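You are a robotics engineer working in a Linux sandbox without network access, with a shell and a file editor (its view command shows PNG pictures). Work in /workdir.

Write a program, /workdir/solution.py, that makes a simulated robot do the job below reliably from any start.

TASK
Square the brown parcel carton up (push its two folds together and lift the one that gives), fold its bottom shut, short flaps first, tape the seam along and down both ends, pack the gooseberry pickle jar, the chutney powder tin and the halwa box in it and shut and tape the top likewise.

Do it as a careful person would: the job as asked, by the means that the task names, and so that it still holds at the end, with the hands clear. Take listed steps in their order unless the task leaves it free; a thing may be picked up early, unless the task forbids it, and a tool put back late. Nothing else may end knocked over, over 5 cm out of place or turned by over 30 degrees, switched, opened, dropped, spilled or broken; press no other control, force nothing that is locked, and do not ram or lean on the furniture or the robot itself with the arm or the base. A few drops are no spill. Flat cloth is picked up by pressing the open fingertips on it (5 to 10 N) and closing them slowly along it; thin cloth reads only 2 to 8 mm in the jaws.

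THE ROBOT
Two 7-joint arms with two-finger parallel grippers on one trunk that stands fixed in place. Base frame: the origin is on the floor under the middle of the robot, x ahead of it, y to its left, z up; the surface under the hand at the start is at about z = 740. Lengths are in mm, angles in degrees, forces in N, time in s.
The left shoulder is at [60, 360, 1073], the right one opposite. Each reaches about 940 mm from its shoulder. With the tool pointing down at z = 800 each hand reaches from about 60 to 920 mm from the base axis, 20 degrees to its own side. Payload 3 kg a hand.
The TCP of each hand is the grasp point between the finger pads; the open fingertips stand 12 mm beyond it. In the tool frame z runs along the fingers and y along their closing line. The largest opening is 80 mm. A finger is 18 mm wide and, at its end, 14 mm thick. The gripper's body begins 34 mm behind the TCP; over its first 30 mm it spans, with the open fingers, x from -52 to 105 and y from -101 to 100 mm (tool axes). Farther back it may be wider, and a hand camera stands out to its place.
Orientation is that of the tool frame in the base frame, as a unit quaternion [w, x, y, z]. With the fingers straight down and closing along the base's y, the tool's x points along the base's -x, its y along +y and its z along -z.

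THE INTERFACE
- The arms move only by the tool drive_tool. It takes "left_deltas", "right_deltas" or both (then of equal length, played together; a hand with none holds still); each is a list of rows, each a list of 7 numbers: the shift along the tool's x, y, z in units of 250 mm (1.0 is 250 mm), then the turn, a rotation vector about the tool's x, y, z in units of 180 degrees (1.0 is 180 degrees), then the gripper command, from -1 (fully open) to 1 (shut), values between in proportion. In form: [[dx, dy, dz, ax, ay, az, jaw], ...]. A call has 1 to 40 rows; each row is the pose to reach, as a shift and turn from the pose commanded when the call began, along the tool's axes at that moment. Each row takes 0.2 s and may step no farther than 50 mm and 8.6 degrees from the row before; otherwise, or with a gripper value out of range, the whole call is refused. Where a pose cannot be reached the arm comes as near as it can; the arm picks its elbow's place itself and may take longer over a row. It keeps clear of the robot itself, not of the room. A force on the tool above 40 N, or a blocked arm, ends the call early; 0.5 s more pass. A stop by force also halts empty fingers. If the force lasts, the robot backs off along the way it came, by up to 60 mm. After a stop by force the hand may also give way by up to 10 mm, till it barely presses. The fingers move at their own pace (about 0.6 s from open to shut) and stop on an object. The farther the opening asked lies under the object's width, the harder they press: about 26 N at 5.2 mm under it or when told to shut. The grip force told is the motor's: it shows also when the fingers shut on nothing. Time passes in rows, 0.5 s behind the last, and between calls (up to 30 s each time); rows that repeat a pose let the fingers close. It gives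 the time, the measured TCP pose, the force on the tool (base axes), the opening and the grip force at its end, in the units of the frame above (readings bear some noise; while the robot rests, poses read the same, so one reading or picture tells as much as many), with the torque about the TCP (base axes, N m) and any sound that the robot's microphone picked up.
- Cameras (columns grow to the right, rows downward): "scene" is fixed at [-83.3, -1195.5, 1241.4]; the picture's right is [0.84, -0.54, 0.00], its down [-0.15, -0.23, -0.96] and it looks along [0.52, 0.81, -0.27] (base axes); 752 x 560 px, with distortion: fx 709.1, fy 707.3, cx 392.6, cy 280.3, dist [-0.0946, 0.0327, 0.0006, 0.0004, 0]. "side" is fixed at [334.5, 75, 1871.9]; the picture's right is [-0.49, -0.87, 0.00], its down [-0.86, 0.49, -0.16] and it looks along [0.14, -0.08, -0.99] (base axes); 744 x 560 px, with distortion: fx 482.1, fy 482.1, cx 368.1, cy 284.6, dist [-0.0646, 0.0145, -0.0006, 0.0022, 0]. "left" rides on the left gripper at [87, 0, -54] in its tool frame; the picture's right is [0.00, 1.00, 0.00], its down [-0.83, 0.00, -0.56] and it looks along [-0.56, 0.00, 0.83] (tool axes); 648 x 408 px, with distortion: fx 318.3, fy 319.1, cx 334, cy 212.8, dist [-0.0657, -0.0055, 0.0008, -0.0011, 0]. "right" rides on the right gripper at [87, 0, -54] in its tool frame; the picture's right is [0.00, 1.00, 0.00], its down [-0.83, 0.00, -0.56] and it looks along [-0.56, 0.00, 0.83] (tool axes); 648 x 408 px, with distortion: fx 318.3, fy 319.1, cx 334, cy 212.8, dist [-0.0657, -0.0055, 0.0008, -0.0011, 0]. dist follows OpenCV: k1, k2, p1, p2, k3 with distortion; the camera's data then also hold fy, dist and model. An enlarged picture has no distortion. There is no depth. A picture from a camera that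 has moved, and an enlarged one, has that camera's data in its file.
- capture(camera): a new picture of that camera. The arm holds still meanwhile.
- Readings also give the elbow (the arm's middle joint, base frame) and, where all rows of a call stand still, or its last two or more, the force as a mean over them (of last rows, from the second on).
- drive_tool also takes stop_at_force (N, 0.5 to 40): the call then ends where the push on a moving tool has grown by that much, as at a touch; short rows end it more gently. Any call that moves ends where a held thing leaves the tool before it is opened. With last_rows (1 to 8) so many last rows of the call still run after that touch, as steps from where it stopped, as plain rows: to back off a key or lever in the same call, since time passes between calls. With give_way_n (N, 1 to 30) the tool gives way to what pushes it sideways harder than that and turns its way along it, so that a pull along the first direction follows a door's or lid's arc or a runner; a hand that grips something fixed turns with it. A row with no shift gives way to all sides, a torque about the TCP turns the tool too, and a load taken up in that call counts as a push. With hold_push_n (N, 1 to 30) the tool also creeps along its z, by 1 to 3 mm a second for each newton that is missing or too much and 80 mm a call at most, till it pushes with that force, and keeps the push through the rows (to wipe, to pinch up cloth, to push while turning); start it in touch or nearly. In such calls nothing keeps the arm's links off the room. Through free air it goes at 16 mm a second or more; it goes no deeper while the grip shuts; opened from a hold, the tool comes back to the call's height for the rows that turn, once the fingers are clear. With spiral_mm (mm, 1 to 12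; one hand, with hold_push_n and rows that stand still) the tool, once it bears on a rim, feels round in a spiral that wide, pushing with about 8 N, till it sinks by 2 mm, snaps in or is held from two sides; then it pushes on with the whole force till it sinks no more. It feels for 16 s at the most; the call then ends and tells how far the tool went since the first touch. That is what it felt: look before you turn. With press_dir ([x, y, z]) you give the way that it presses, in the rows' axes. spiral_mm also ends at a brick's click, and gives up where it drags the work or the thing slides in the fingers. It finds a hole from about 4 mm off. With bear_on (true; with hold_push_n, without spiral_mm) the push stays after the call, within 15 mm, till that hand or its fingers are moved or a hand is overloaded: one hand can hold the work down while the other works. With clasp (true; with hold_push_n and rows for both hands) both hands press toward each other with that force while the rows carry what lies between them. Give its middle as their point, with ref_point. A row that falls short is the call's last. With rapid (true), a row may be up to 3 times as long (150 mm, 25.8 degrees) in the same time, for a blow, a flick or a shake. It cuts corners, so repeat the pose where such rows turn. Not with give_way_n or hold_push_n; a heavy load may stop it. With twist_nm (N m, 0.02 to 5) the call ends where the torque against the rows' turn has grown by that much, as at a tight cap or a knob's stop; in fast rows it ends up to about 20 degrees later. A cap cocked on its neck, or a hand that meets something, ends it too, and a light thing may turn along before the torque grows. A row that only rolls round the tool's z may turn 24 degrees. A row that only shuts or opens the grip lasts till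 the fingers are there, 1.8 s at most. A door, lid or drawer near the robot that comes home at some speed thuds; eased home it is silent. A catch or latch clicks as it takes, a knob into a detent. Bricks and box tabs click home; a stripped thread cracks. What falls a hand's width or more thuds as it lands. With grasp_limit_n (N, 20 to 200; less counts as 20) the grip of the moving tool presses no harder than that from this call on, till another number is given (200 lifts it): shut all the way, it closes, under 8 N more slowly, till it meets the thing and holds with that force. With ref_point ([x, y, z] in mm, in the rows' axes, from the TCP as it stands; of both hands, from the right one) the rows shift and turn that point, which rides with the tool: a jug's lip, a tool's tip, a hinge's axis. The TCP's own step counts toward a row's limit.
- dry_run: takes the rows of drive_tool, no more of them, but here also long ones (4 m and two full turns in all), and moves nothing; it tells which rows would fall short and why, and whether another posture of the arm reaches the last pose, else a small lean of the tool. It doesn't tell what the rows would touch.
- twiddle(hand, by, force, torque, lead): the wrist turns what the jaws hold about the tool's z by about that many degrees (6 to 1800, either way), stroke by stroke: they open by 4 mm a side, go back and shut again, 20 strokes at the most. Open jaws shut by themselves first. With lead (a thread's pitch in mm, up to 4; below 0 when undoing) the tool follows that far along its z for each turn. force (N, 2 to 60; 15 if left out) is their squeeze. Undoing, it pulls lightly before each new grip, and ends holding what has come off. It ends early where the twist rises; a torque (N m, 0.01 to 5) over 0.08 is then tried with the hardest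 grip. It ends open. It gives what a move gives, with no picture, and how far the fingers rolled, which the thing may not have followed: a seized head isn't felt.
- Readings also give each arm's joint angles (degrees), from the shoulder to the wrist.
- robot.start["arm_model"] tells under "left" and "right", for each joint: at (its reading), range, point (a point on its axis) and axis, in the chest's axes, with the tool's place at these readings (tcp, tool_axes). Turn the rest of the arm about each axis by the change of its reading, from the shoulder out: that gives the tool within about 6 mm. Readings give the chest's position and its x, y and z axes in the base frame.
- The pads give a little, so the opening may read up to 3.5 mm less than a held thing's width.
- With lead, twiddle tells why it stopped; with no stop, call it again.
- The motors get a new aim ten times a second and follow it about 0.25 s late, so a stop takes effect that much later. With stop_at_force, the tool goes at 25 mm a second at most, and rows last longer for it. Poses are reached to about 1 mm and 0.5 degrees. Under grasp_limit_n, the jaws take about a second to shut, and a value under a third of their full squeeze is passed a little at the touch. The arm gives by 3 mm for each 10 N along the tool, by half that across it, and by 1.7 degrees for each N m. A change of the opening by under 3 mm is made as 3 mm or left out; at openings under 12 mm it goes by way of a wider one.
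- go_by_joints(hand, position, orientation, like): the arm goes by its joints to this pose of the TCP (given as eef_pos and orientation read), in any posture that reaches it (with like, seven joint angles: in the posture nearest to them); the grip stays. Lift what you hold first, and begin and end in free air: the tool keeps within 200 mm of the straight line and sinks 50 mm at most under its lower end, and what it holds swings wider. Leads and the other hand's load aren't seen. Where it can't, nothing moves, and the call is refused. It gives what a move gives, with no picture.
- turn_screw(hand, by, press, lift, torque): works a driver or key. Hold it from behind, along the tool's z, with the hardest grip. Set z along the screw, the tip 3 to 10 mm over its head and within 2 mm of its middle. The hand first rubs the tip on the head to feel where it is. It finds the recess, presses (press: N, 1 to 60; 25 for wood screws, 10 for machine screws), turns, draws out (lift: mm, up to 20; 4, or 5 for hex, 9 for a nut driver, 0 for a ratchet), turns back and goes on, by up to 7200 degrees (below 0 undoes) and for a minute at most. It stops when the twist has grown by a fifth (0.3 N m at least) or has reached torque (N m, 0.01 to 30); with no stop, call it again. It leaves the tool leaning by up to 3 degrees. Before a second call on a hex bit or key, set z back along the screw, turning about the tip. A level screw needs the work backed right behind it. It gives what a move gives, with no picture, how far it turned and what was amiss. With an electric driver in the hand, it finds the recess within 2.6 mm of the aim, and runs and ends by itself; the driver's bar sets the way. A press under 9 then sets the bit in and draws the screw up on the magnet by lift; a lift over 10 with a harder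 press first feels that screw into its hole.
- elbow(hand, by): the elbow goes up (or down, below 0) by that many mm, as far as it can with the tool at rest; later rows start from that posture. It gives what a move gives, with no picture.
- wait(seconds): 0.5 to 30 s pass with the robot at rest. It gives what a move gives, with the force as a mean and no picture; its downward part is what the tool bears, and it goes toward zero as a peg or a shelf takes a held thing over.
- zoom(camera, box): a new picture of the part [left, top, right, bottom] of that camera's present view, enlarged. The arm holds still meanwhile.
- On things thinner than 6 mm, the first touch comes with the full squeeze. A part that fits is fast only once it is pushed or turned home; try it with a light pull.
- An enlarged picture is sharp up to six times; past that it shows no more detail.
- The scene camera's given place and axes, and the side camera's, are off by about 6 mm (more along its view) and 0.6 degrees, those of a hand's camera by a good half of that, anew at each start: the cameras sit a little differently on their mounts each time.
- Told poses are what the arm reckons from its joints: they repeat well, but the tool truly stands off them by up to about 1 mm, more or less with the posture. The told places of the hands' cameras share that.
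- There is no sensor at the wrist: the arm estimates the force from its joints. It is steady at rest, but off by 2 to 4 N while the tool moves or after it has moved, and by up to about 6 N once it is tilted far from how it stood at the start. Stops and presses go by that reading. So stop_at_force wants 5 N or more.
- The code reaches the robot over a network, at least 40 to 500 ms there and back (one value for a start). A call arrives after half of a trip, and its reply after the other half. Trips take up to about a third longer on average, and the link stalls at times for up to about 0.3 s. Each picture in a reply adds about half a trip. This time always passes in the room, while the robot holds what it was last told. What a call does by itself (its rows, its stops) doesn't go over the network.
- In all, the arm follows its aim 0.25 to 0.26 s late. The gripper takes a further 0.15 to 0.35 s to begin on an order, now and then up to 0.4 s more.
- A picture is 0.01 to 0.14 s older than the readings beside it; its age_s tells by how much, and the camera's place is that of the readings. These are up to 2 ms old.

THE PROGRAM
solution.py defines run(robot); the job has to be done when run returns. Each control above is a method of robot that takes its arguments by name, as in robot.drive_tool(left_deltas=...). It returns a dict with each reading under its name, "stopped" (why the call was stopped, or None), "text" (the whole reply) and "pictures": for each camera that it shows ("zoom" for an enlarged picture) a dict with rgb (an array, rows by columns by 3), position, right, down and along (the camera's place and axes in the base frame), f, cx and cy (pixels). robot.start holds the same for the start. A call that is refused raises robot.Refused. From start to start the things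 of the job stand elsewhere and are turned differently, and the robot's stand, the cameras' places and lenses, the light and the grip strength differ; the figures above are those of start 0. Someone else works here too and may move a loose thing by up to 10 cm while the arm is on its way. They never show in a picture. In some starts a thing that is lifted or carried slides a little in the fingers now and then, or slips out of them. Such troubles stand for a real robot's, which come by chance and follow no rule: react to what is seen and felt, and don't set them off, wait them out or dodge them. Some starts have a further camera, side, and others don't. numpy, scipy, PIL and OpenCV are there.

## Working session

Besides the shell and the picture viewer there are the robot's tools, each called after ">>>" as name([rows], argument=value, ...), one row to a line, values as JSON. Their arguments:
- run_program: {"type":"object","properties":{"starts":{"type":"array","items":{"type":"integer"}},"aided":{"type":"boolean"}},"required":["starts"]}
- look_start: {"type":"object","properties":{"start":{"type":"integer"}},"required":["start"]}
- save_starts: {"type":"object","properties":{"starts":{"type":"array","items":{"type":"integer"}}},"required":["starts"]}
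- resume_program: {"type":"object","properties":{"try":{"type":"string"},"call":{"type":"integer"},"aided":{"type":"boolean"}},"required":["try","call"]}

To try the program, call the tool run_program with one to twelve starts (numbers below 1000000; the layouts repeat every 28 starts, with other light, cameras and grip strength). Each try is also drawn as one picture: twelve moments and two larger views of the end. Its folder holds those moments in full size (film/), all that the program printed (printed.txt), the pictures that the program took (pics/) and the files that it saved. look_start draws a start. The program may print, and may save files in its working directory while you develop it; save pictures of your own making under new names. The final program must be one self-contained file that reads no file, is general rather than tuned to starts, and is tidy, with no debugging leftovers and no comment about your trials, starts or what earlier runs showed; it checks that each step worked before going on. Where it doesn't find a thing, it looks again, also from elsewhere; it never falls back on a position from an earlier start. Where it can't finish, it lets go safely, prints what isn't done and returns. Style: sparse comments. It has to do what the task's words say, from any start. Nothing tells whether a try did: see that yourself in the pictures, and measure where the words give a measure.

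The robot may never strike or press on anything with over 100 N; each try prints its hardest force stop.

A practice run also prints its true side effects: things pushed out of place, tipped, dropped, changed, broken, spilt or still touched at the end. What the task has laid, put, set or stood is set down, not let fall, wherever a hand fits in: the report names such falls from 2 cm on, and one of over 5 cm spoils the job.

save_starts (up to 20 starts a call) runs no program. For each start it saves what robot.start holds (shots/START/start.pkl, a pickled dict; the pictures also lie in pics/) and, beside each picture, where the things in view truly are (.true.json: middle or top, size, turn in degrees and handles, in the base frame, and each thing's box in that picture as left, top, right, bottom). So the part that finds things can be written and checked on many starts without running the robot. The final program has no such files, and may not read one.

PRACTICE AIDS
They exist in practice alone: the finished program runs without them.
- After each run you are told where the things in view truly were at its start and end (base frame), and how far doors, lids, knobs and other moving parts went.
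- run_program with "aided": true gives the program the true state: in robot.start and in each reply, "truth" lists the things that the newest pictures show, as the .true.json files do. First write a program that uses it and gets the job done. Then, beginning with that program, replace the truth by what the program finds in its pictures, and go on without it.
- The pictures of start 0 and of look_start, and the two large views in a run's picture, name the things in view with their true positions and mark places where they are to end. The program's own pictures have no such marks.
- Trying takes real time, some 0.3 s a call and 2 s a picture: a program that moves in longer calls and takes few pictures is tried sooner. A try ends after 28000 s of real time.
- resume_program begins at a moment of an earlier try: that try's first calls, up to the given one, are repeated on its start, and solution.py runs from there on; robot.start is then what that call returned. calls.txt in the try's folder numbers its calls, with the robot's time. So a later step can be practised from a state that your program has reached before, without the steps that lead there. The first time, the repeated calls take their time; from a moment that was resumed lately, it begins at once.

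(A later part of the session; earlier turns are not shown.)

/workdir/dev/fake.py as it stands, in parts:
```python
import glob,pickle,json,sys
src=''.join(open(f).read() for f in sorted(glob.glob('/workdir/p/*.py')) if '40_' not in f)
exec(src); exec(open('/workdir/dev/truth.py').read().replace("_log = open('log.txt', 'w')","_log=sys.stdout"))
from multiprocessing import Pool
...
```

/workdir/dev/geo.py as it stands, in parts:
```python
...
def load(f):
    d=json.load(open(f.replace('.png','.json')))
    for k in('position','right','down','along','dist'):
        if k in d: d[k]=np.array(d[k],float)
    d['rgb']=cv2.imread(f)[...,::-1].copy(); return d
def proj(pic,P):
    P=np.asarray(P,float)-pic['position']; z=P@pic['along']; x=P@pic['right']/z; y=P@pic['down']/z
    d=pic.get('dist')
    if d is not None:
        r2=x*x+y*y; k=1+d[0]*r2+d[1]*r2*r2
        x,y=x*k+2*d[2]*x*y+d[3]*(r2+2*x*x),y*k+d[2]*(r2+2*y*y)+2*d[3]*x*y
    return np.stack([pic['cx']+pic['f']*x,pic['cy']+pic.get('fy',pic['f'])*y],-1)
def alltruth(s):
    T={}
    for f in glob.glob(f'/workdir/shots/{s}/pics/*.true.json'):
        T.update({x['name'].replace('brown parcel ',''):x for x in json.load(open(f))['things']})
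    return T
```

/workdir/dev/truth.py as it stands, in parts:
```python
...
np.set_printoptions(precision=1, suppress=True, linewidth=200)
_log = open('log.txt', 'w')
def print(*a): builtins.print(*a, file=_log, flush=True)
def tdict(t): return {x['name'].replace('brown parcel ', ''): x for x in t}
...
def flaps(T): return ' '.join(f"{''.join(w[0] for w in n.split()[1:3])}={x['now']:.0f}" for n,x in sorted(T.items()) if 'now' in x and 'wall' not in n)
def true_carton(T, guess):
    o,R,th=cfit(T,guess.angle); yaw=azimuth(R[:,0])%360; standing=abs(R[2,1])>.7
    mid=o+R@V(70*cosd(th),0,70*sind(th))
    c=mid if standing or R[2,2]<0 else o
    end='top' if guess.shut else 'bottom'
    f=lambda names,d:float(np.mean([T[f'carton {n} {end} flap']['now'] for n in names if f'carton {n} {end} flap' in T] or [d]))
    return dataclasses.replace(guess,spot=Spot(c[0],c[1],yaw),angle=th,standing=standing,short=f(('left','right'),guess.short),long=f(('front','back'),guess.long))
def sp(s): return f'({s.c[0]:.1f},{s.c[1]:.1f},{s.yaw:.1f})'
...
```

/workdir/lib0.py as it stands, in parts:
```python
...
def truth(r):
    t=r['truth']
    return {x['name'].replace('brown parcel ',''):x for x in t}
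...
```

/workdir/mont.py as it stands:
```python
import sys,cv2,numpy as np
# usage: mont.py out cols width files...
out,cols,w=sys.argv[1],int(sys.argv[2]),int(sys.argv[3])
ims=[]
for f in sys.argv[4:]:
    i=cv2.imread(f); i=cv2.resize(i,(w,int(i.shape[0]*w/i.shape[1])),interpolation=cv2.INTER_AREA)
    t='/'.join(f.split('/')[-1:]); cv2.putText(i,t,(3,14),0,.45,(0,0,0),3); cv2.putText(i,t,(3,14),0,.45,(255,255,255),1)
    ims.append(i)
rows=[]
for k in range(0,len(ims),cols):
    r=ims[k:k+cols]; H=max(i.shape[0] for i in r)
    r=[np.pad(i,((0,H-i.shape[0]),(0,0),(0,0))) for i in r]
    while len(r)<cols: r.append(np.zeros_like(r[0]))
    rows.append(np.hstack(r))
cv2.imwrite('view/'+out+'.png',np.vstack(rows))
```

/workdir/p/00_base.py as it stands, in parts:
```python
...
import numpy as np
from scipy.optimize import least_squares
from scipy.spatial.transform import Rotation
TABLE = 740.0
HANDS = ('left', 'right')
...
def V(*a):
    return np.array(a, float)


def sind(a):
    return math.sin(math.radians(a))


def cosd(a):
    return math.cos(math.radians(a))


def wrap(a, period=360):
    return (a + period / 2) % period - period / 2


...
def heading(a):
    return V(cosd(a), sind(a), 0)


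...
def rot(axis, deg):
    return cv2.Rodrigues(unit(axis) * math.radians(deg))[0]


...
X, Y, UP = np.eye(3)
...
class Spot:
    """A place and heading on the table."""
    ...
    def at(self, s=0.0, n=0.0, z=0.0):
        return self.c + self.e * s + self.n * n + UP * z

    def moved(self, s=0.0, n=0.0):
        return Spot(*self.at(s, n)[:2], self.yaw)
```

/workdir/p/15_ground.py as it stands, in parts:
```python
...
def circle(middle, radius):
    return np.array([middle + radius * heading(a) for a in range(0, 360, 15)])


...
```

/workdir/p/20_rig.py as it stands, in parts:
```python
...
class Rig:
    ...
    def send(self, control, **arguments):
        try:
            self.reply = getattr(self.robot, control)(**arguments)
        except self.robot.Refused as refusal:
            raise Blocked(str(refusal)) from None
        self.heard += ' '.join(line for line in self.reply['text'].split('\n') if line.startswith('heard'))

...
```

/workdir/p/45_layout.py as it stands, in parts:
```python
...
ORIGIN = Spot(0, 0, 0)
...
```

```bash
cd /workdir; ls runs/059_start6 runs/059_start6/pics; cat runs/059_start*/log.txt; python3 mont.py a 2 560 runs/059_start6/pics/*.png
```

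```text
runs/059_start6:
calls.txt
film
film.png
log.txt
pics
printed.txt
shots.pkl
solution.py

runs/059_start6/pics:
000_left.json
000_left.png
000_right.json
000_right.png
000_scene.json
000_scene.png
000_side.json
000_side.png
002_left.json
002_left.png
003_right.json
003_right.png
006_left.json
006_left.png
007_right.json
007_right.png
009_left.json
009_left.png
010_right.json
010_right.png
Traceback (most recent call last):
  File "solution.py", line 855, in run
    g=T['blue tape gun']; gun=Spot(*g['centre'][:2],g['yaw']); b=V(*T['food board']['centre'])
                                                                    ~^^^^^^^^^^^^^^
KeyError: 'food board'

Traceback (most recent call last):
  File "solution.py", line 855, in run
    g=T['blue tape gun']; gun=Spot(*g['centre'][:2],g['yaw']); b=V(*T['food board']['centre'])
      ~^^^^^^^^^^^^^^^^^
KeyError: 'blue tape gun'

Traceback (most recent call last):
  File "solution.py", line 855, in run
    g=T['blue tape gun']; gun=Spot(*g['centre'][:2],g['yaw']); b=V(*T['food board']['centre'])
                                                                    ~^^^^^^^^^^^^^^
KeyError: 'food board'

Traceback (most recent call last):
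  File "solution.py", line 855, in run
    g=T['blue tape gun']; gun=Spot(*g['centre'][:2],g['yaw']); b=V(*T['food board']['centre'])
      ~^^^^^^^^^^^^^^^^^
KeyError: 'blue tape gun'
```

View /workdir/view/a.png

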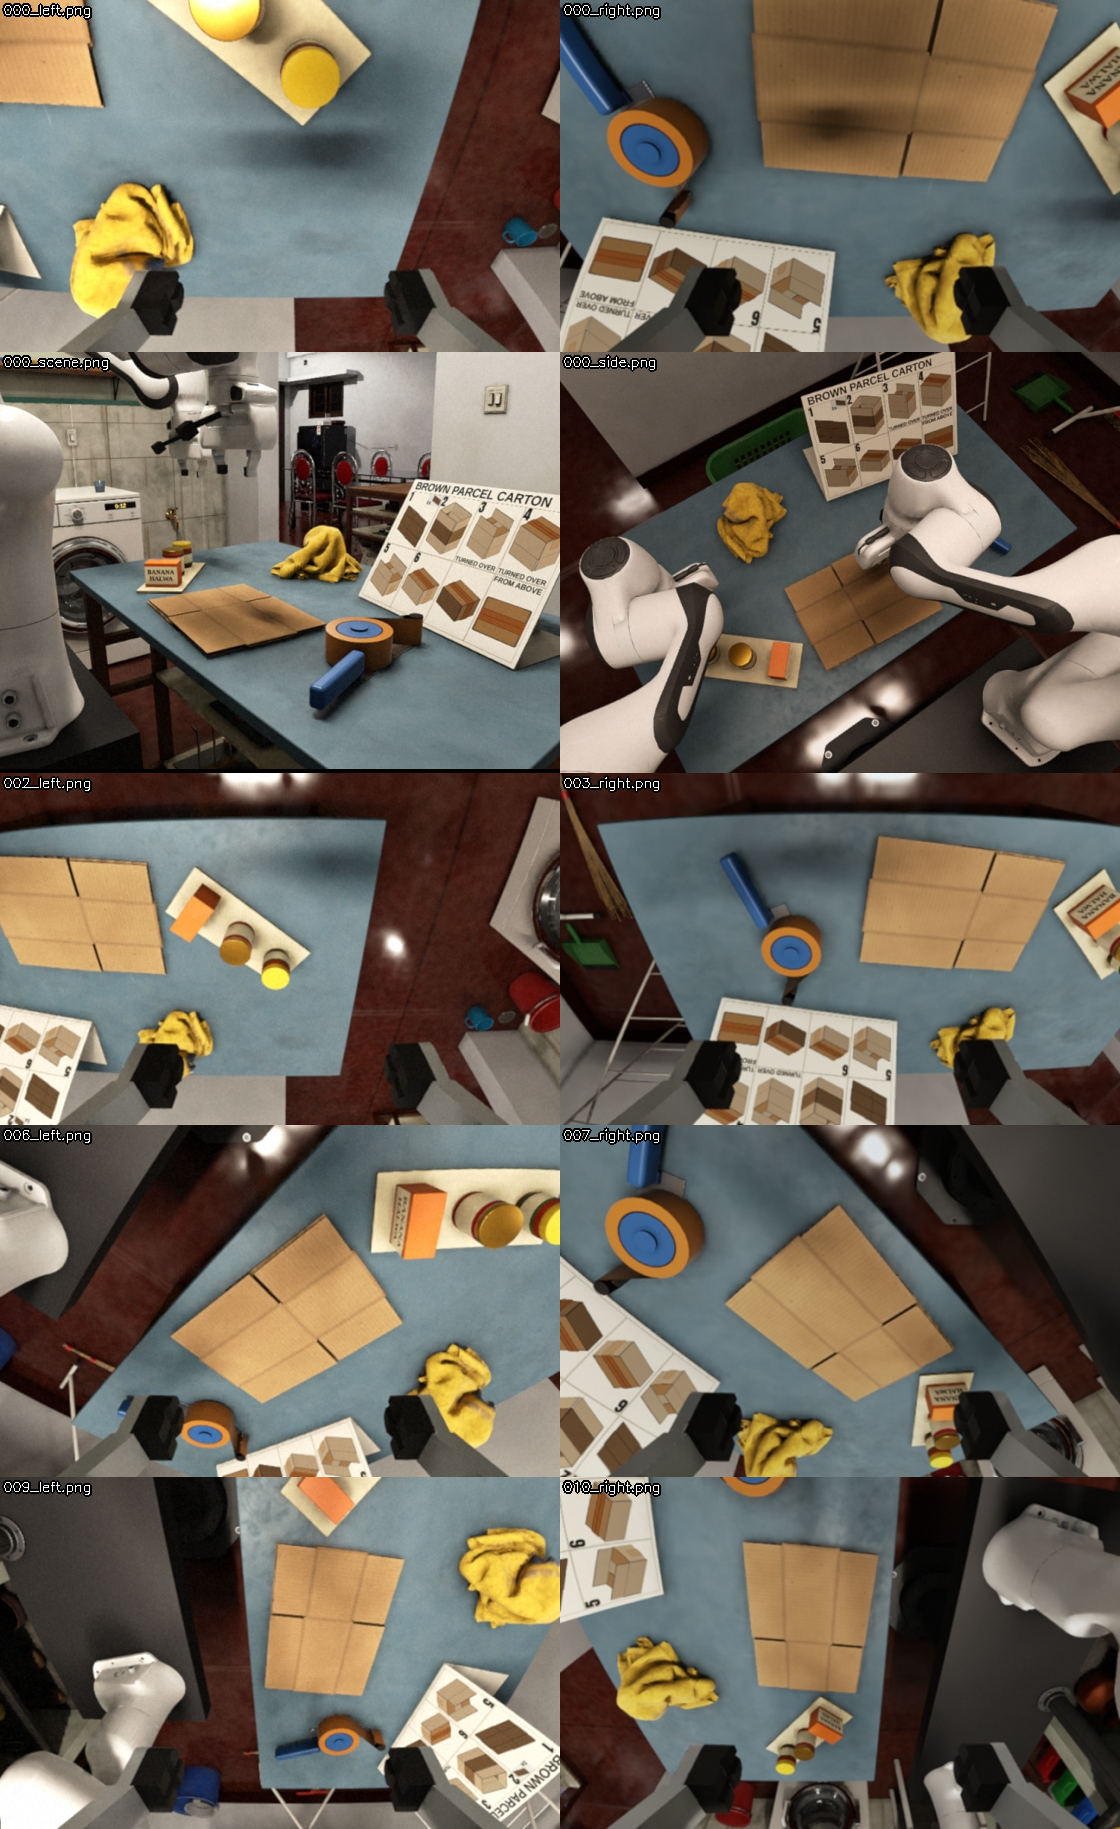

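```bash
cd /workdir; cat > dev/col.py <<'E'
exec(open('/workdir/dev/geo.py').read())
rows=[];crops=[]
def samp(pic,P):
    uv=proj(pic,np.array(P,float)); H,W=pic['rgb'].shape[:2]
    ok=(uv[:,0]>2)&(uv[:,0]<W-3)&(uv[:,1]>2)&(uv[:,1]<H*.72)&((np.array(P)-pic['position'])@pic['along']>50)
    if ok.mean()<.9: return None
    c=pic['rgb'][uv[ok,1].round().astype(int),uv[ok,0].round().astype(int)].astype(float); return np.median(c,0)
def uv(c): c=c+4; return np.log(c[2]/c[0]),np.log(c[1]/np.sqrt(c[0]*c[2]))
G=[V(a,b,0) for a in(-1,0,1) for b in(-1,0,1)]
D={}
for s in range(28):
    st=pickle.load(open(f'/workdir/shots/{s}/start.pkl','rb')); T=alltruth(s)
    for h in HANDS:
        pic=st['pictures'][h]; im=pic['rgb'].reshape(-1,3).astype(float); b=im[(im[:,2]>im[:,0]*1.15)&(im[:,1]>im[:,0]*1.08)&(im[:,2]>40)]; t=np.median(b,0); tu=uv(t)
        D.setdefault('table',[]).append((*tu,t.mean()))
        c=T['carton inside']; o=V(*c['top'])+rot(UP,c['yaw'])@V(70,45,0); o[2]=750
        L={'carton':[o+g*30 for g in G]}
        for n in('halwa box','gooseberry pickle jar','chutney powder tin'): L[n]=[V(*T[n]['centre'][:2],T[n]['foot_top_z'][1])+g*9 for g in G]
        if 'blue tape gun' in T:
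            g=T['blue tape gun']; S=Spot(*g['centre'][:2],g['yaw']); L['hub']=[S.at(40,10,58)+heading(a)*25 for a in range(0,360,40)]; L['roll']=[S.at(40,10,55)+heading(a)*45 for a in range(0,360,40)]; L['handle']=[S.at(x,-17.5,44) for x in range(-140,-30,12)]
        if 'food board' in T:
            g=T['food board']; S=Spot(*g['centre'][:2],g['yaw']); L['board']=[S.at(a,b,8) for a in(-49,49) for b in(-128,-45,45,128)]
        for n,P in L.items():
            c=samp(pic,P)
            if c is not None:
                u=uv(c); D.setdefault(n,[]).append((u[0]-tu[0],u[1]-tu[1],c.mean()/t.mean()))
                if n=='chutney powder tin' and h=='left':
                    p=proj(pic,P[4]).astype(int); im2=np.pad(pic['rgb'],((150,150),(150,150),(0,0))); crops.append(im2[p[1]+50:p[1]+250,p[0]+30:p[0]+270,::-1])
np.set_printoptions(precision=2)
for n,v in D.items():
    v=np.array(v); print(f'{n:22s}',len(v),'u',np.percentile(v[:,0],[0,10,50,90,100]),'v',np.percentile(v[:,1],[0,10,50,90,100]),'b',np.percentile(v[:,2],[0,50,100]))
crops=crops[:15]
while len(crops)%5: crops.append(crops[0]*0)
cv2.imwrite('/workdir/view/a.png',np.vstack([np.hstack(crops[i:i+5]) for i in range(0,len(crops),5)]))
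E
python3 dev/col.py
```

```text
table                  56 u [0.17 0.17 0.25 0.36 0.41] v [0.04 0.04 0.06 0.08 0.09] b [ 93.33 115.5  151.67]
gooseberry pickle jar  30 u [-1.93 -1.72 -1.44 -1.16 -0.02] v [0.01 0.32 0.45 0.53 0.58] b [0.74 1.42 1.86]
chutney powder tin     23 u [-1.9  -1.88 -1.69 -1.6  -0.63] v [0.09 0.29 0.34 0.38 0.39] b [0.44 0.78 1.77]
handle                 17 u [-0.74 -0.43  0.7   0.78  0.79] v [-0.04 -0.03  0.    0.07  0.17] b [0.77 0.89 1.17]
board                  16 u [-0.78 -0.64 -0.49 -0.41 -0.33] v [-0.12 -0.03 -0.02  0.01  0.12] b [1.11 1.54 1.84]
hub                    19 u [-0.63  0.45  0.72  0.8   0.83] v [-0.06 -0.    0.02  0.07  0.3 ] b [0.7  0.81 1.02]
roll                   17 u [-1.78 -1.77 -1.68 -0.8  -0.02] v [0.01 0.11 0.18 0.22 0.25] b [0.67 1.01 1.12]
halwa box              26 u [-1.99 -1.92 -1.53 -1.29 -1.13] v [-0.03 -0.02  0.05  0.14  0.14] b [0.47 1.19 1.38]
carton                 34 u [-1.03 -1.01 -0.94 -0.83 -0.75] v [0.   0.01 0.02 0.05 0.06] b [0.52 1.   1.32]
```

View /workdir/view/a.png

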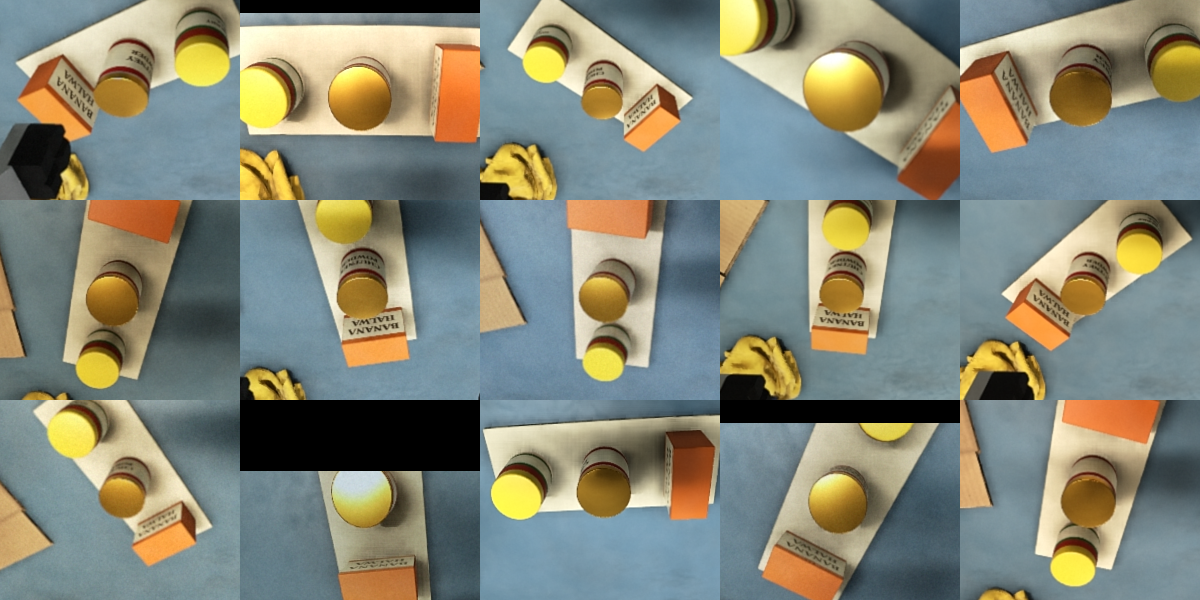

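```bash
cd /workdir; cat > dev/t2.py <<'E'
exec(open('/workdir/dev/geo.py').read())
def ortho(pic,S,z,s0,s1,n0,n1,k):
    a,b=np.meshgrid(np.arange(s0,s1,1/k),np.arange(n1,n0,-1/k)); P=S.c+a[...,None]*S.e+b[...,None]*S.n+UP*z
    uv=proj(pic,P).astype(np.float32); im=cv2.remap(pic['rgb'],uv[...,0],uv[...,1],cv2.INTER_CUBIC)[...,::-1].copy()
    for x in range(int(np.ceil(s0/20))*20,s1,20):
        for y in range(int(np.ceil(n0/20))*20,n1,20): cv2.circle(im,(int((x-s0)*k),int((n1-y)*k)),3 if x==y==0 else 1,(255,255,255),-1)
    return im
ims=[]
for s in range(28):
    T=alltruth(s); g=T.get('blue tape gun')
    if not g: continue
    pic=pickle.load(open(f'/workdir/shots/{s}/start.pkl','rb'))['pictures']['right']; S=Spot(*g['centre'][:2],g['yaw']); d=pic['position']-S.c
    ims.append((abs(d@S.n+17)+max(0,d@S.e+130),s,d@S.e,d@S.n,ortho(pic,S,55,-170,170,-80,80,2.4)))
ims.sort(key=lambda r:r[0]); print([r[1:4] for r in ims[:2]])
sh=pickle.load(open('/workdir/runs/059_start6/shots.pkl','rb')); 
cv2.imwrite('/workdir/view/a.png',np.vstack([r[-1] for r in ims[:2]]))
print([ (x['tag'],x['hand'],x['truth'].get('blue tape gun',{}).get('centre')) for x in sh]); print({k:(v if k!='rgb' else v.shape) for k,v in sh[0]['pic'].items()})
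E
python3 dev/t2.py
```

```text
[(25, np.float64(-146.55891048226277), np.float64(167.83901738943808)), (7, np.float64(-238.81829634269994), np.float64(186.2511780686779))]
[('survey', 'left', [494.0, -535.0, 769.0]), ('survey', 'right', [494.0, -535.0, 769.0]), ('near', 'left', [494.0, -535.0, 769.0]), ('near', 'right', [494.0, -535.0, 769.0]), ('perch', 'left', None), ('perch', 'right', None)]
{'position': array([ 244.1,  210. , 1212.8]), 'right': array([-0.,  1.,  0.]), 'down': array([0.8, 0. , 0.6]), 'along': array([ 0.6,  0. , -0.8]), 'f': 318.3, 'cx': 334.0, 'cy': 212.8, 'fy': 319.1, 'dist': array([-0.1, -0. ,  0. , -0. ,  0. ]), 'model': 'radial', 'age_s': 0.026, 'rgb': (408, 648, 3)}
```

View /workdir/view/a.png

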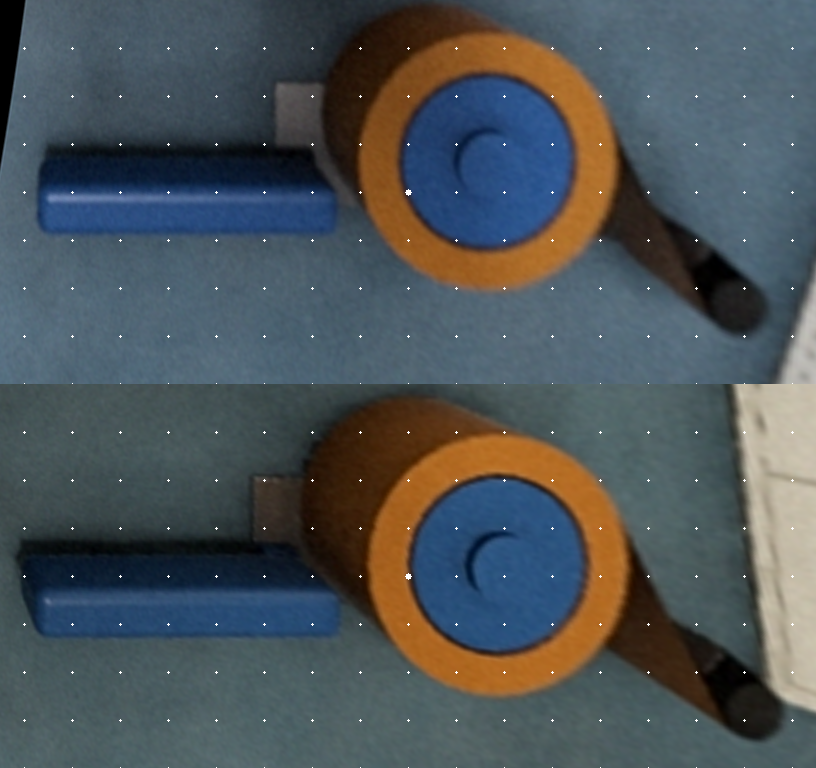

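```bash
cd /workdir; cat > p/38_models.py <<'E'


# ---------------------------------------------------------------- the things

@dataclasses.dataclass
class Carton:
    """spot is the middle of the lowest wall while the carton lies, and of its footprint once it stands.

    angle is that of its corners. short and long tell how far the near (or upper) flaps are folded in;
    the flaps of the other end are either straight or shut.
    """
    spot: Spot
    angle: float = 2.0
    standing: bool = False
    shut: bool = False
    short: float = 0.0
    long: float = 0.0

    @property
    def foot(self):
        return 53 if self.shut else 121

    @property
    def hinge(self):
        return 99 if self.shut else 168

    def middle(self):
        return self.spot if self.standing else self.spot.moved(70 * cosd(self.angle))

    def panels(self):
        """Middles, axes and half sizes of the walls and flaps."""
        rise = V(cosd(self.angle), 0, sind(self.angle))
        core, aside = 70 * rise + 3.3 * UP, np.cross(Y, rise)
        found = []
        for middle, across, inward, width, depth, fold in (
                (core - 70 * rise, X, UP, 100, 51, self.long), (core + 70 * rise, X, -UP, 100, 51, self.long),
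                (core - 100 * X, rise, aside, 70, 47, self.short), (core + 100 * X, rise, -aside, 70, 47, self.short)):
            middle = middle - 1.7 * inward
            found.append((middle, (across, Y, inward), (width, 50, 1.7)))
            for end, bent in ((-Y, fold), (Y, 90 * self.shut)):
                along = end * cosd(bent) + inward * sind(bent)
                found.append((middle + end * depth + along * 35, (across, along, np.cross(across, along)), (width - 0.5, 35, 1.7)))
        middles, axes, halves = (np.array(part, float) for part in zip(*found))
        turn = rot(UP, self.spot.yaw)
        if self.standing:
            middles, turn = middles - core - Y * self.foot, turn @ rot(-X, 90)
        return self.spot.c + middles @ turn.T, axes @ turn.T, halves


@dataclasses.dataclass
class Item:
    spot: Spot
    top: float


def disc(radius, s=0.0, n=0.0, z=0.0, count=24):
    """Points on a circle, each with its outward normal."""
    normals = np.array([heading(a) for a in np.arange(count) * 360 / count])
    return np.hstack([V(s, n, z) + radius * normals, normals])


def oblong(half_s, half_n, s=0.0, n=0.0, z=0.0):
    """Points on a rectangle's sides, each with its outward normal."""
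    return np.array([(*(V(s, n, z) + sign * normal * out + along * t), *(sign * normal))
                     for normal, out, along, half in ((X, half_s, Y, half_n), (Y, half_n, X, half_s)) for sign in (-1, 1)
                     for t in np.linspace(5 - half, half - 5, int(half / 3))])


@dataclasses.dataclass
class Kind:
    colour: str
    rim: np.ndarray
    height: float
    width: float
    yaws: tuple = (0,)


KINDS = {'halwa box': Kind('orange', oblong(40, 20), 60, 40, tuple(range(0, 180, 10))),
         'gooseberry pickle jar': Kind('yellow', disc(27), 68, 54),
         'chutney powder tin': Kind('yellow', disc(27.5), 70, 55)}
GUN_RIM = np.vstack([disc(37, 40, 10, 55), oblong(63, 12, -90, -17.5, 42)])
E
cat > p/40_eyes.py <<'E'


# ---------------------------------------------------------------- vision

def chroma(rgb):
    red, green, blue = np.moveaxis(np.log(rgb + 4.0), -1, 0)
    return blue - red, green - (red + blue) / 2


class View:
    """One picture of a hand's camera. Colours are told by how they differ from the table's."""

    def __init__(self, hand, picture, mount):
        self.hand, self.rgb = hand, picture['rgb'].astype(np.float32)
        self.told = np.array(picture['position'], float), np.column_stack([picture[k] for k in ('right', 'down', 'along')])
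        self.lens = np.array([[picture['f'], 0, picture['cx']], [0, picture.get('fy', picture['f']), picture['cy']], [0, 0, 1]])
        self.distortion = np.array(picture.get('dist', np.zeros(5)), float)
        self.remount(mount)
        smooth = cv2.GaussianBlur(self.rgb, (0, 0), 0.8)
        cool, green = chroma(smooth)
        light = smooth.mean(-1)
        table = (cool > 0.1) & (cool < 0.6) & (green > 0.02) & (light > 50)
        if table.mean() > 0.02:
            cool, green = cool - np.median(cool[table]), green - np.median(green[table])
        else:
            cool, green = cool - 0.27, green - 0.06
        warm = (cool < -0.6) & (green > -0.1) & (light > 22)
        self.green = green
        self.masks = {'table': (cool > -0.16) & (cool < 0.3) & (green > -0.05) & (green < 0.1) & (light > 25),
                      'blue': (cool > 0.4) & (light > 25), 'card': warm & (green < 0.26),
                      'orange': warm & (cool < -1.1) & (green < 0.2), 'yellow': warm & (green > 0.22)}

    def remount(self, mount):
        """Correct the told place of the camera by a shift and a turn in its own axes."""
        self.origin = self.told[0] + self.told[1] @ mount[:3]
        self.axes = self.told[1] @ cv2.Rodrigues(np.radians(mount[3:]))[0]

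    def pixels(self, points):
        local = (points - self.origin) @ self.axes
        depth = np.maximum(local[..., 2], 1e-3)
        x, y = np.clip(local[..., 0] / depth, -1.4, 1.4), np.clip(local[..., 1] / depth, -1.4, 1.4)
        (k1, k2, p1, p2), r = self.distortion[:4], x * x + y * y
        gain = 1 + k1 * r + k2 * r * r
        x, y = x * gain + 2 * p1 * x * y + p2 * (r + 2 * x * x), y * gain + p1 * (r + 2 * y * y) + 2 * p2 * x * y
        return np.stack([x * self.lens[0, 0] + self.lens[0, 2], y * self.lens[1, 1] + self.lens[1, 2]], -1)

    def sights(self, pixels):
        """Directions of the pixels in the camera's axes."""
        if not len(pixels):
            return np.empty((0, 3))
        flat = cv2.undistortPoints(np.array(pixels, float)[:, None], self.lens, self.distortion)[:, 0]
        sights = np.column_stack([flat, np.ones(len(flat))])
        return sights / np.linalg.norm(sights, axis=1, keepdims=True)

    @staticmethod
    def read(image, pixels):
        """Values of the image at the pixels; NaN outside it."""
        where = np.moveaxis(pixels[..., ::-1], -1, 0)
        if image.ndim == 3:
            return np.stack([View.read(image[..., i], pixels) for i in range(3)], -1)
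        return map_coordinates(image.astype(np.float32), where, order=1, cval=np.nan)

    def share(self, colour, points):
        return self.read(self.masks[colour], self.pixels(points))

    def card_edge(self):
        """Pixels, to a fraction, where card borders on the table."""
        card, table = (self.masks[colour].astype(np.float32) for colour in ('card', 'table'))
        field = cv2.GaussianBlur(card - table, (0, 0), 1.5)
        inner = field > 0
        rows, columns = np.nonzero(inner & (cv2.erode(inner.astype(np.uint8), np.eye(3, dtype=np.uint8) | 1) == 0))
        pixels = np.column_stack([columns, rows]).astype(float)
        inward = np.column_stack([g[rows, columns] for g in np.gradient(field)[::-1]])
        inward /= np.linalg.norm(inward, axis=1, keepdims=True) + 1e-9
        keep = (self.read(card, pixels + 2 * inward) > 0.9) & (self.read(table, pixels - 4 * inward) > 0.9)
        pixels, inward, offsets = pixels[keep], inward[keep], np.arange(-4, 2.1, 0.5)
        profile = self.read(self.rgb[..., 0] - self.rgb[..., 2], pixels[:, None] + offsets[:, None] * inward[:, None])
        level = np.clip((profile - profile[:, :1]) / (profile[:, -1:] - profile[:, :1] + 1e-6), 0, 1)
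        return pixels + (offsets[-1] + 0.25 - 0.5 * level.sum(1))[:, None] * inward


def miss_distance(origin, rays, panels):
    """By how much each ray passes the nearest panel; negative where it meets one."""
    middles, axes, halves = panels
    along = np.einsum('rk,pak->rpa', rays, axes)
    start = np.einsum('pk,pak->pa', origin - middles, axes)
    a, b = np.roll(along, 1, 2), np.roll(along, 2, 2)
    apart = abs(np.roll(start, 1, 1) * b - np.roll(start, 2, 1) * a) - np.roll(halves, 1, 1) * abs(b) - np.roll(halves, 2, 1) * abs(a)
    return (apart / (np.hypot(a, b) + 1e-9)).max(2).min(1)


def set_out(points, places):
    """The points of a thing at each of the places (x, y, yaw)."""
    c, s = np.cos(np.radians(places[:, 2:])), np.sin(np.radians(places[:, 2:]))
    x, y, z = points[:, 0], points[:, 1], points[:, 2]
    return np.stack([places[:, :1] + c * x - s * y, places[:, 1:2] + s * x + c * y, np.broadcast_to(TABLE + z, (len(places), len(z)))], -1)


def places_about(spot, reach, step, yaws):
    offsets = np.arange(-(reach // step), reach // step + 1) * step
    return np.array([(spot.c[0] + x, spot.c[1] + y, yaw) for x in offsets for y in offsets for yaw in yaws], float)


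def likeness(views, colour, inside, outside, places):
    """How well the colour covers the points inside, and spares those outside, with the thing at each place."""
    scores = np.full((len(views), len(places)), np.nan)
    for score, view in zip(scores, views):
        middle = view.share(colour, set_out(inside[::len(inside) // 4], places))
        score[np.isfinite(middle).all(1)] = 0
        likely = np.nansum(middle, 1) > 1
        covered, spilt = (view.share(colour, set_out(points, places[likely])) for points in (inside, outside))
        score[likely] = np.where(np.isfinite(covered).mean(1) > 0.7, np.nan_to_num(covered, nan=0.5).mean(1)
                                 - np.nan_to_num(spilt).sum(1) / max(1, len(outside)), np.nan)
    return np.nansum(scores, 0) / np.maximum(np.isfinite(scores).sum(0), min(2, len(views)) * 0.65)


def match(views, colour, rim, z, places):
    """Scores of the places for a coloured top face with this rim."""
    inside, outside = (np.vstack([rim[:, :3] + rim[:, 3:] * d for d in ds]) + UP * z for ds in ((-4, -11), (9,)))
    return likeness(views, colour, inside, outside, places)


def trace(views, rim, spot, z, free_height=False):
    """Fit the rim to the colour edges beside it. Returns the place, the height and the share of edges that agree."""
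    state = V(*spot.c[:2], spot.yaw, z)

    def posed(state):
        turn = rot(UP, state[2])
        return rim[:, :3] @ turn.T + V(state[0], state[1], TABLE + state[3]), rim[:, 3:] @ turn.T

    def misses(state):
        points, normals = posed(state)
        out = []
        for view, chosen, rays in edges:
            hits = view.origin + rays * ((points[chosen, 2] - view.origin[2]) / rays[:, 2])[:, None]
            out.append(((hits - points[chosen]) * normals[chosen]).sum(1))
        return np.concatenate(out + [(state - first) * V(0.01, 0.01, 0.02, 0.05 if free_height else 50)])

    first = state
    for reach in (8, 5, 3):
        points, normals = posed(state)
        offsets, edges = np.arange(-reach, reach + 0.1, 0.25), []
        for view in views:
            pixels = view.pixels(points[:, None] + offsets[:, None] * normals[:, None])
            change = gaussian_filter1d(view.read(view.rgb, pixels), 3, axis=1, order=1, mode='nearest')
            strength = np.linalg.norm(change, axis=2) * (1 - 0.4 * (offsets / reach) ** 2)
            facing = ((view.origin - points) * normals).sum(1) / (view.origin[2] - points[:, 2])
            chosen = np.flatnonzero(np.isfinite(strength).all(1) & (facing < 0.1))
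            edges.append((view, chosen, view.sights(pixels[chosen, strength[chosen].argmax(1)]) @ view.axes.T))
        state = least_squares(misses, state, loss='cauchy', f_scale=0.8).x
    left = abs(misses(state)[:-4])
    return Spot(*state[:3]), state[3], float((left < 1.5).sum() / max(len(left), 0.4 * len(rim)))


class Eyes:
    def __init__(self, rig, ground):
        self.rig, self.ground = rig, ground
        self.mounts = {h: np.zeros(6) for h in HANDS}

    def take(self, hands=HANDS):
        self.rig.send('wait', seconds=0.5)
        return [View(h, self.rig.robot.capture(camera=h)['pictures'][h], self.mounts[h]) for h in hands]

    @staticmethod
    def seek_carton(views, guess, reach, turn):
        """The guess, moved to where card best covers it."""
        middles, axes, halves = dataclasses.replace(guess, spot=Spot(0, 0, 0)).panels()
        inside = np.vstack([middles + (axes[:, 0] * (halves[:, :1] - 4) * a + axes[:, 1] * (halves[:, 1:2] - 4) * b)
                            for a, b in ((0, 0), (-1, -1), (-1, 1), (1, -1), (1, 1), (0, -1), (0, 1))]) - TABLE * UP
        spot = guess.spot
        for step, turn_step in ((20, 8), (6, 2)):
            places = places_about(spot, reach, step, spot.yaw + np.arange(-(turn // turn_step), turn // turn_step + 1) * turn_step)
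            away = np.linalg.norm(places - V(*guess.spot.c[:2], guess.spot.yaw), axis=1)
            spot, reach, turn = Spot(*places[np.argmax(likeness(views, 'card', inside, inside[:0], places) - 5e-5 * away)]), 18, 6
        return dataclasses.replace(guess, spot=spot)

    def fit_carton(self, views, guess, slack, calibrate=False):
        """Fit the carton's silhouette; slack is how far angle, short and long may be off. Also returns the share that agrees."""
        data = []
        for view in views:
            rows, columns = np.nonzero(cv2.erode(view.masks['table'].astype(np.uint8), np.ones((5, 5), np.uint8))[::7, ::7])
            edge, bare = view.sights(view.card_edge()[::2]), view.sights(7 * np.column_stack([columns, rows]))
            data.append([sights[miss_distance(view.origin, sights @ view.axes.T, guess.panels()) < near]
                         for sights, near in ((edge, 45), (bare, 25))])
        first = np.r_[guess.spot.c[:2], guess.spot.yaw, guess.angle, guess.short, guess.long, np.zeros(12 * calibrate)]
        spread = np.r_[100, 100, 30, slack, np.tile([2.5, 2.5, 2.5, 0.25, 0.25, 0.25], 2 * calibrate)]

        def carton(state):
            return dataclasses.replace(guess, spot=Spot(*state[:3]), angle=state[3], short=state[4], long=state[5])

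        def misses(state):
            panels, edges, bare = carton(state).panels(), [], []
            for view, sights in zip(views, data):
                if calibrate:
                    view.remount(state[6:].reshape(2, 6)[HANDS.index(view.hand)])
                edges.append(miss_distance(view.origin, sights[0] @ view.axes.T, panels))
                bare.append(np.minimum(miss_distance(view.origin, sights[1] @ view.axes.T, panels), 0))
            return np.concatenate(edges), np.concatenate(bare)

        def costs(state, scale):
            miss = np.concatenate(misses(state))
            return np.r_[scale * np.sign(miss) * np.sqrt(np.log1p((miss / scale) ** 2)), 4 * (state - first) / spread]

        state = first
        for scale in (6, 1.5):
            state = least_squares(costs, state, args=(scale,), x_scale=np.minimum(spread, 2), diff_step=None, max_nfev=15).x
        edges, bare = misses(state)
        if calibrate:
            self.mounts = dict(zip(HANDS, state[6:].reshape(2, 6)))
        good, bad = (abs(edges) < 3).sum(), 3 * (bare < -4).sum() + ((abs(edges) > 3) & (edges < 12)).sum()
        return carton(state), float(good / max(good + bad, 60))

    def carton(self, views, guess, slack=(15, 20, 20)):
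        """The carton as seen, or None."""
        found, agreeing = self.fit_carton(views, guess, slack)
        if agreeing < 0.85:
            found, agreeing = max((found, agreeing), self.fit_carton(views, self.seek_carton(views, guess, 140, 48), slack),
                                  key=lambda fit: fit[1])
        self.agreeing = agreeing  #dev
        return found if agreeing > 0.6 else None

    @staticmethod
    def gun(views, about, reach, yaws):
        places = places_about(about, reach, 8, yaws)
        scores = match(views, 'blue', GUN_RIM, 0, places)
        spot, _, agreeing = trace(views, GUN_RIM, Spot(*places[scores.argmax()]), 0)
        return spot if scores.max() > 0.45 and agreeing > 0.4 else None

    @staticmethod
    def item(views, name, about, reach, others=()):
        """The item near the spot about, or None; others are the spots of items that are not meant."""
        kind = KINDS[name]
        places = places_about(about, reach, 5, kind.yaws)
        for other in others:
            places = places[np.linalg.norm(places[:, :2] - other.c[:2], axis=1) > 35]
        scores = match(views, kind.colour, kind.rim, kind.height + 6, places)
        best = np.argmax(scores - 0.15 / reach * np.linalg.norm(places[:, :2] - about.c[:2], axis=1))
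        spot, top, agreeing = trace(views, kind.rim, Spot(*places[best]), kind.height + 6, len(views) > 1)
        top = kind.height + 8 * (top > kind.height + 3.5)
        spot, _, agreeing = trace(views, kind.rim, spot, top)
        return Item(spot, top) if scores[best] > 0.4 and agreeing > 0.5 else None
E
sed -i 's/^from scipy.optimize import least_squares/from scipy.ndimage import gaussian_filter1d, map_coordinates\nfrom scipy.optimize import least_squares/' p/00_base.py
cat > dev/pv.py <<'E'
import glob,pickle,json,sys
exec(''.join(open(f).read() for f in sorted(glob.glob('/workdir/p/*.py')))); exec(open('/workdir/dev/truth.py').read().replace("_log = open('log.txt', 'w')","_log=sys.stdout"))
from multiprocessing import Pool
def alltruth(s):
    T={}
    for f in glob.glob(f'/workdir/shots/{s%28}/pics/*.true.json'): T.update(tdict(json.load(open(f))['things']))
    return T
def survey_runs():
    D={}
    for f in sorted(glob.glob('/workdir/runs/*/shots.pkl')): D[int(f.split('start')[1].split('/')[0])]=f
    return D
def err(a,b): d=a.c-b.c; return f'({d@b.e:4.1f},{d@b.n:4.1f},{wrap(a.yaw-b.yaw):4.1f})'
def draw(view,carton=None,rims=(),k=1):
    im=cv2.resize(view.rgb.astype(np.uint8)[...,::-1],None,fx=k,fy=k,interpolation=cv2.INTER_CUBIC).copy()
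    P=lambda p:np.rint(((view.pixels(p)+.5)*k-.5)*16).astype(np.int32)
    if carton:
        for m,a,h in zip(*carton.panels()): cv2.polylines(im,[P(np.array([m+a[0]*h[0]*i+a[1]*h[1]*j for i,j in((-1,-1),(1,-1),(1,1),(-1,1))]))],True,(0,255,0),1,cv2.LINE_AA,4)
        for p in view.card_edge(): im[min(im.shape[0]-1,int((p[1]+.5)*k)),min(im.shape[1]-1,int((p[0]+.5)*k))]=(255,0,255)
    for rim,s,z in rims:
        for p in P(rim[:,:3]@rot(UP,s.yaw).T+s.c+UP*z): cv2.circle(im,tuple(p.tolist()),12,(0,255,0),-1,cv2.LINE_AA,4)
    return im
E
cat > dev/v1.py <<'E'
exec(open('/workdir/dev/pv.py').read())
def one(a):
    n,f=a; sh=pickle.load(open(f,'rb')); T=alltruth(n)
    for x in sh: T.update(x['truth'])
    tc=true_carton(T,Carton(ORIGIN)); E=Eyes(None,None); t=time.time()
    W={tag:[View(x['hand'],x['pic'],np.zeros(6)) for x in sh if x['tag']==tag] for tag in('survey','near','perch')}
    g=E.seek_carton(W['survey'],Carton(Spot(550,-120,280)),260,80); o=f'{n:2d} seek{err(g.spot,tc.spot)}'
    for tag in W: c,q=E.fit_carton(W[tag],g,(.3,.1,.1)); o+=f' {tag}{err(c.spot,tc.spot)}{q:.2f}'
    al=sum(W.values(),[]); c,q=E.fit_carton(al,c,(.3,.1,.1),True); o+=f' cal{err(c.spot,tc.spot)}{q:.2f}'
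    for v in W['perch']: c1,q=E.fit_carton([v],c,(.3,.1,.1)); o+=f' {err(c1.spot,tc.spot)}'
    o+=f' t{time.time()-t:.0f}\n     {E.mounts["left"]} {E.mounts["right"]}'
    gun=E.gun(al,Spot(580,-480,0),200,range(-40,61,8)); x=T.get('blue tape gun'); o+=' gun '+('None' if not gun else err(gun,Spot(*x['centre'][:2],x['yaw'])) if x else sp(gun))
    oth=[]
    for name in KINDS:
        it=E.item(al,name,Spot(600,160,0),280,oth); oth+=[it.spot] if it else []
        x=min((T[k] for k in KINDS),key=lambda x:np.linalg.norm(V(*x['centre'][:2])-it.spot.c[:2])) if it else None
        o+=' None' if not it else f" {x['name'][:4]}{err(it.spot,Spot(*x['centre'][:2],x['yaw'] if 'halw' in name else 0))}{it.top:.0f}"
    if n==6: cv2.imwrite('/workdir/view/a.png',np.hstack([draw(v,c,[(GUN_RIM,gun,0)] if gun else [],2)[:700,250:1000] for v in(W['survey'][1],W['perch'][0])]))
    return o+f' t{time.time()-t:.0f}'
if __name__=='__main__':
    with Pool(2) as p:
        for o in p.imap(one,sorted(survey_runs().items())): print(o)
E
export OMP_NUM_THREADS=1; python3 dev/v1.py
```

```text
 6 seek( 2.0,-1.1,-0.2) survey( 2.7,-7.4, 0.0)0.63 near( 4.2,-2.2,-0.1)0.98 perch( 3.4,-4.0, 0.4)0.69 cal(-0.3,-1.3,-0.2)0.96 (-0.8,-1.5,-0.3) ( 0.2,-1.6,-0.1) t4
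     [ 2.6 -2.6 -1.  -0.1  0.1  0.1] [-0.1  0.2  5.1 -0.4  0.2  0.3] gun None halw( 0.5, 0.3, 0.4)68 chut(-0.4,-0.6, 5.0)76 goos(-5.6,-3.8,-1.7)78 t6
 9 seek( 2.5, 1.4,-0.3) survey(-0.3, 0.5,-0.0)0.86 near(-1.1, 1.7,-0.1)0.94 perch(-0.4, 2.5,-0.2)0.92 cal( 0.1,-0.9,-0.1)0.95 ( 0.1,-1.0,-0.2) ( 0.5,-1.2,-0.1) t4
     [-0.2 -0.8  0.3 -0.1 -0.3 -0. ] [-0.1 -0.9  2.2  0.1  0.2 -0. ] gun (589.3,-504.2,9.7) halw(-7.8, 1.3, 0.8)68 chut(-1.1,-1.7,-10.8)76 goos(-5.3,-5.2,-1.5)78 t6
11 seek(-0.1,-3.0, 1.1) survey(-1.9,-1.3, 0.4)0.72 near(-2.6, 1.5, 0.1)0.78 perch(-4.4, 3.7,-0.0)0.84 cal(-0.5, 0.3,-0.1)0.96 (-1.3, 0.2,-0.2) (-0.5,-0.2,-0.0) t4
     [-1.5  0.4  1.4 -0.3 -0.2  0.1] [ 0.3 -0.5  3.2  0.3  0.1 -0.1] gun (-3.6, 2.7,-0.3) halw( 2.4,-1.0,179.4)68 goos(-2.2,-3.4, 1.3)76 chut(-3.2,-2.8,-0.1)78 t6
17 seek(-22.6,-20.6,19.7) survey(-8.4, 6.2, 0.2)0.36 near( 0.2, 7.3, 0.3)0.61 perch( 2.7, 4.8,-0.1)0.80 cal(-1.9,-0.3,-0.1)0.98 (-2.1,-0.7,-0.2) (-1.4,-0.8,-0.1) t4
     [-1.4 -2.3 -7.2  0.1 -0.6  0.2] [-0.4  0.8  4.3 -0.1  0.3 -0.2] gun (605.7,-551.2,4.7) halw( 0.5, 1.5,-0.3)68 chut(-0.5, 0.6,-0.3)76 goos(-5.7,-2.0,-0.9)78 t5
```

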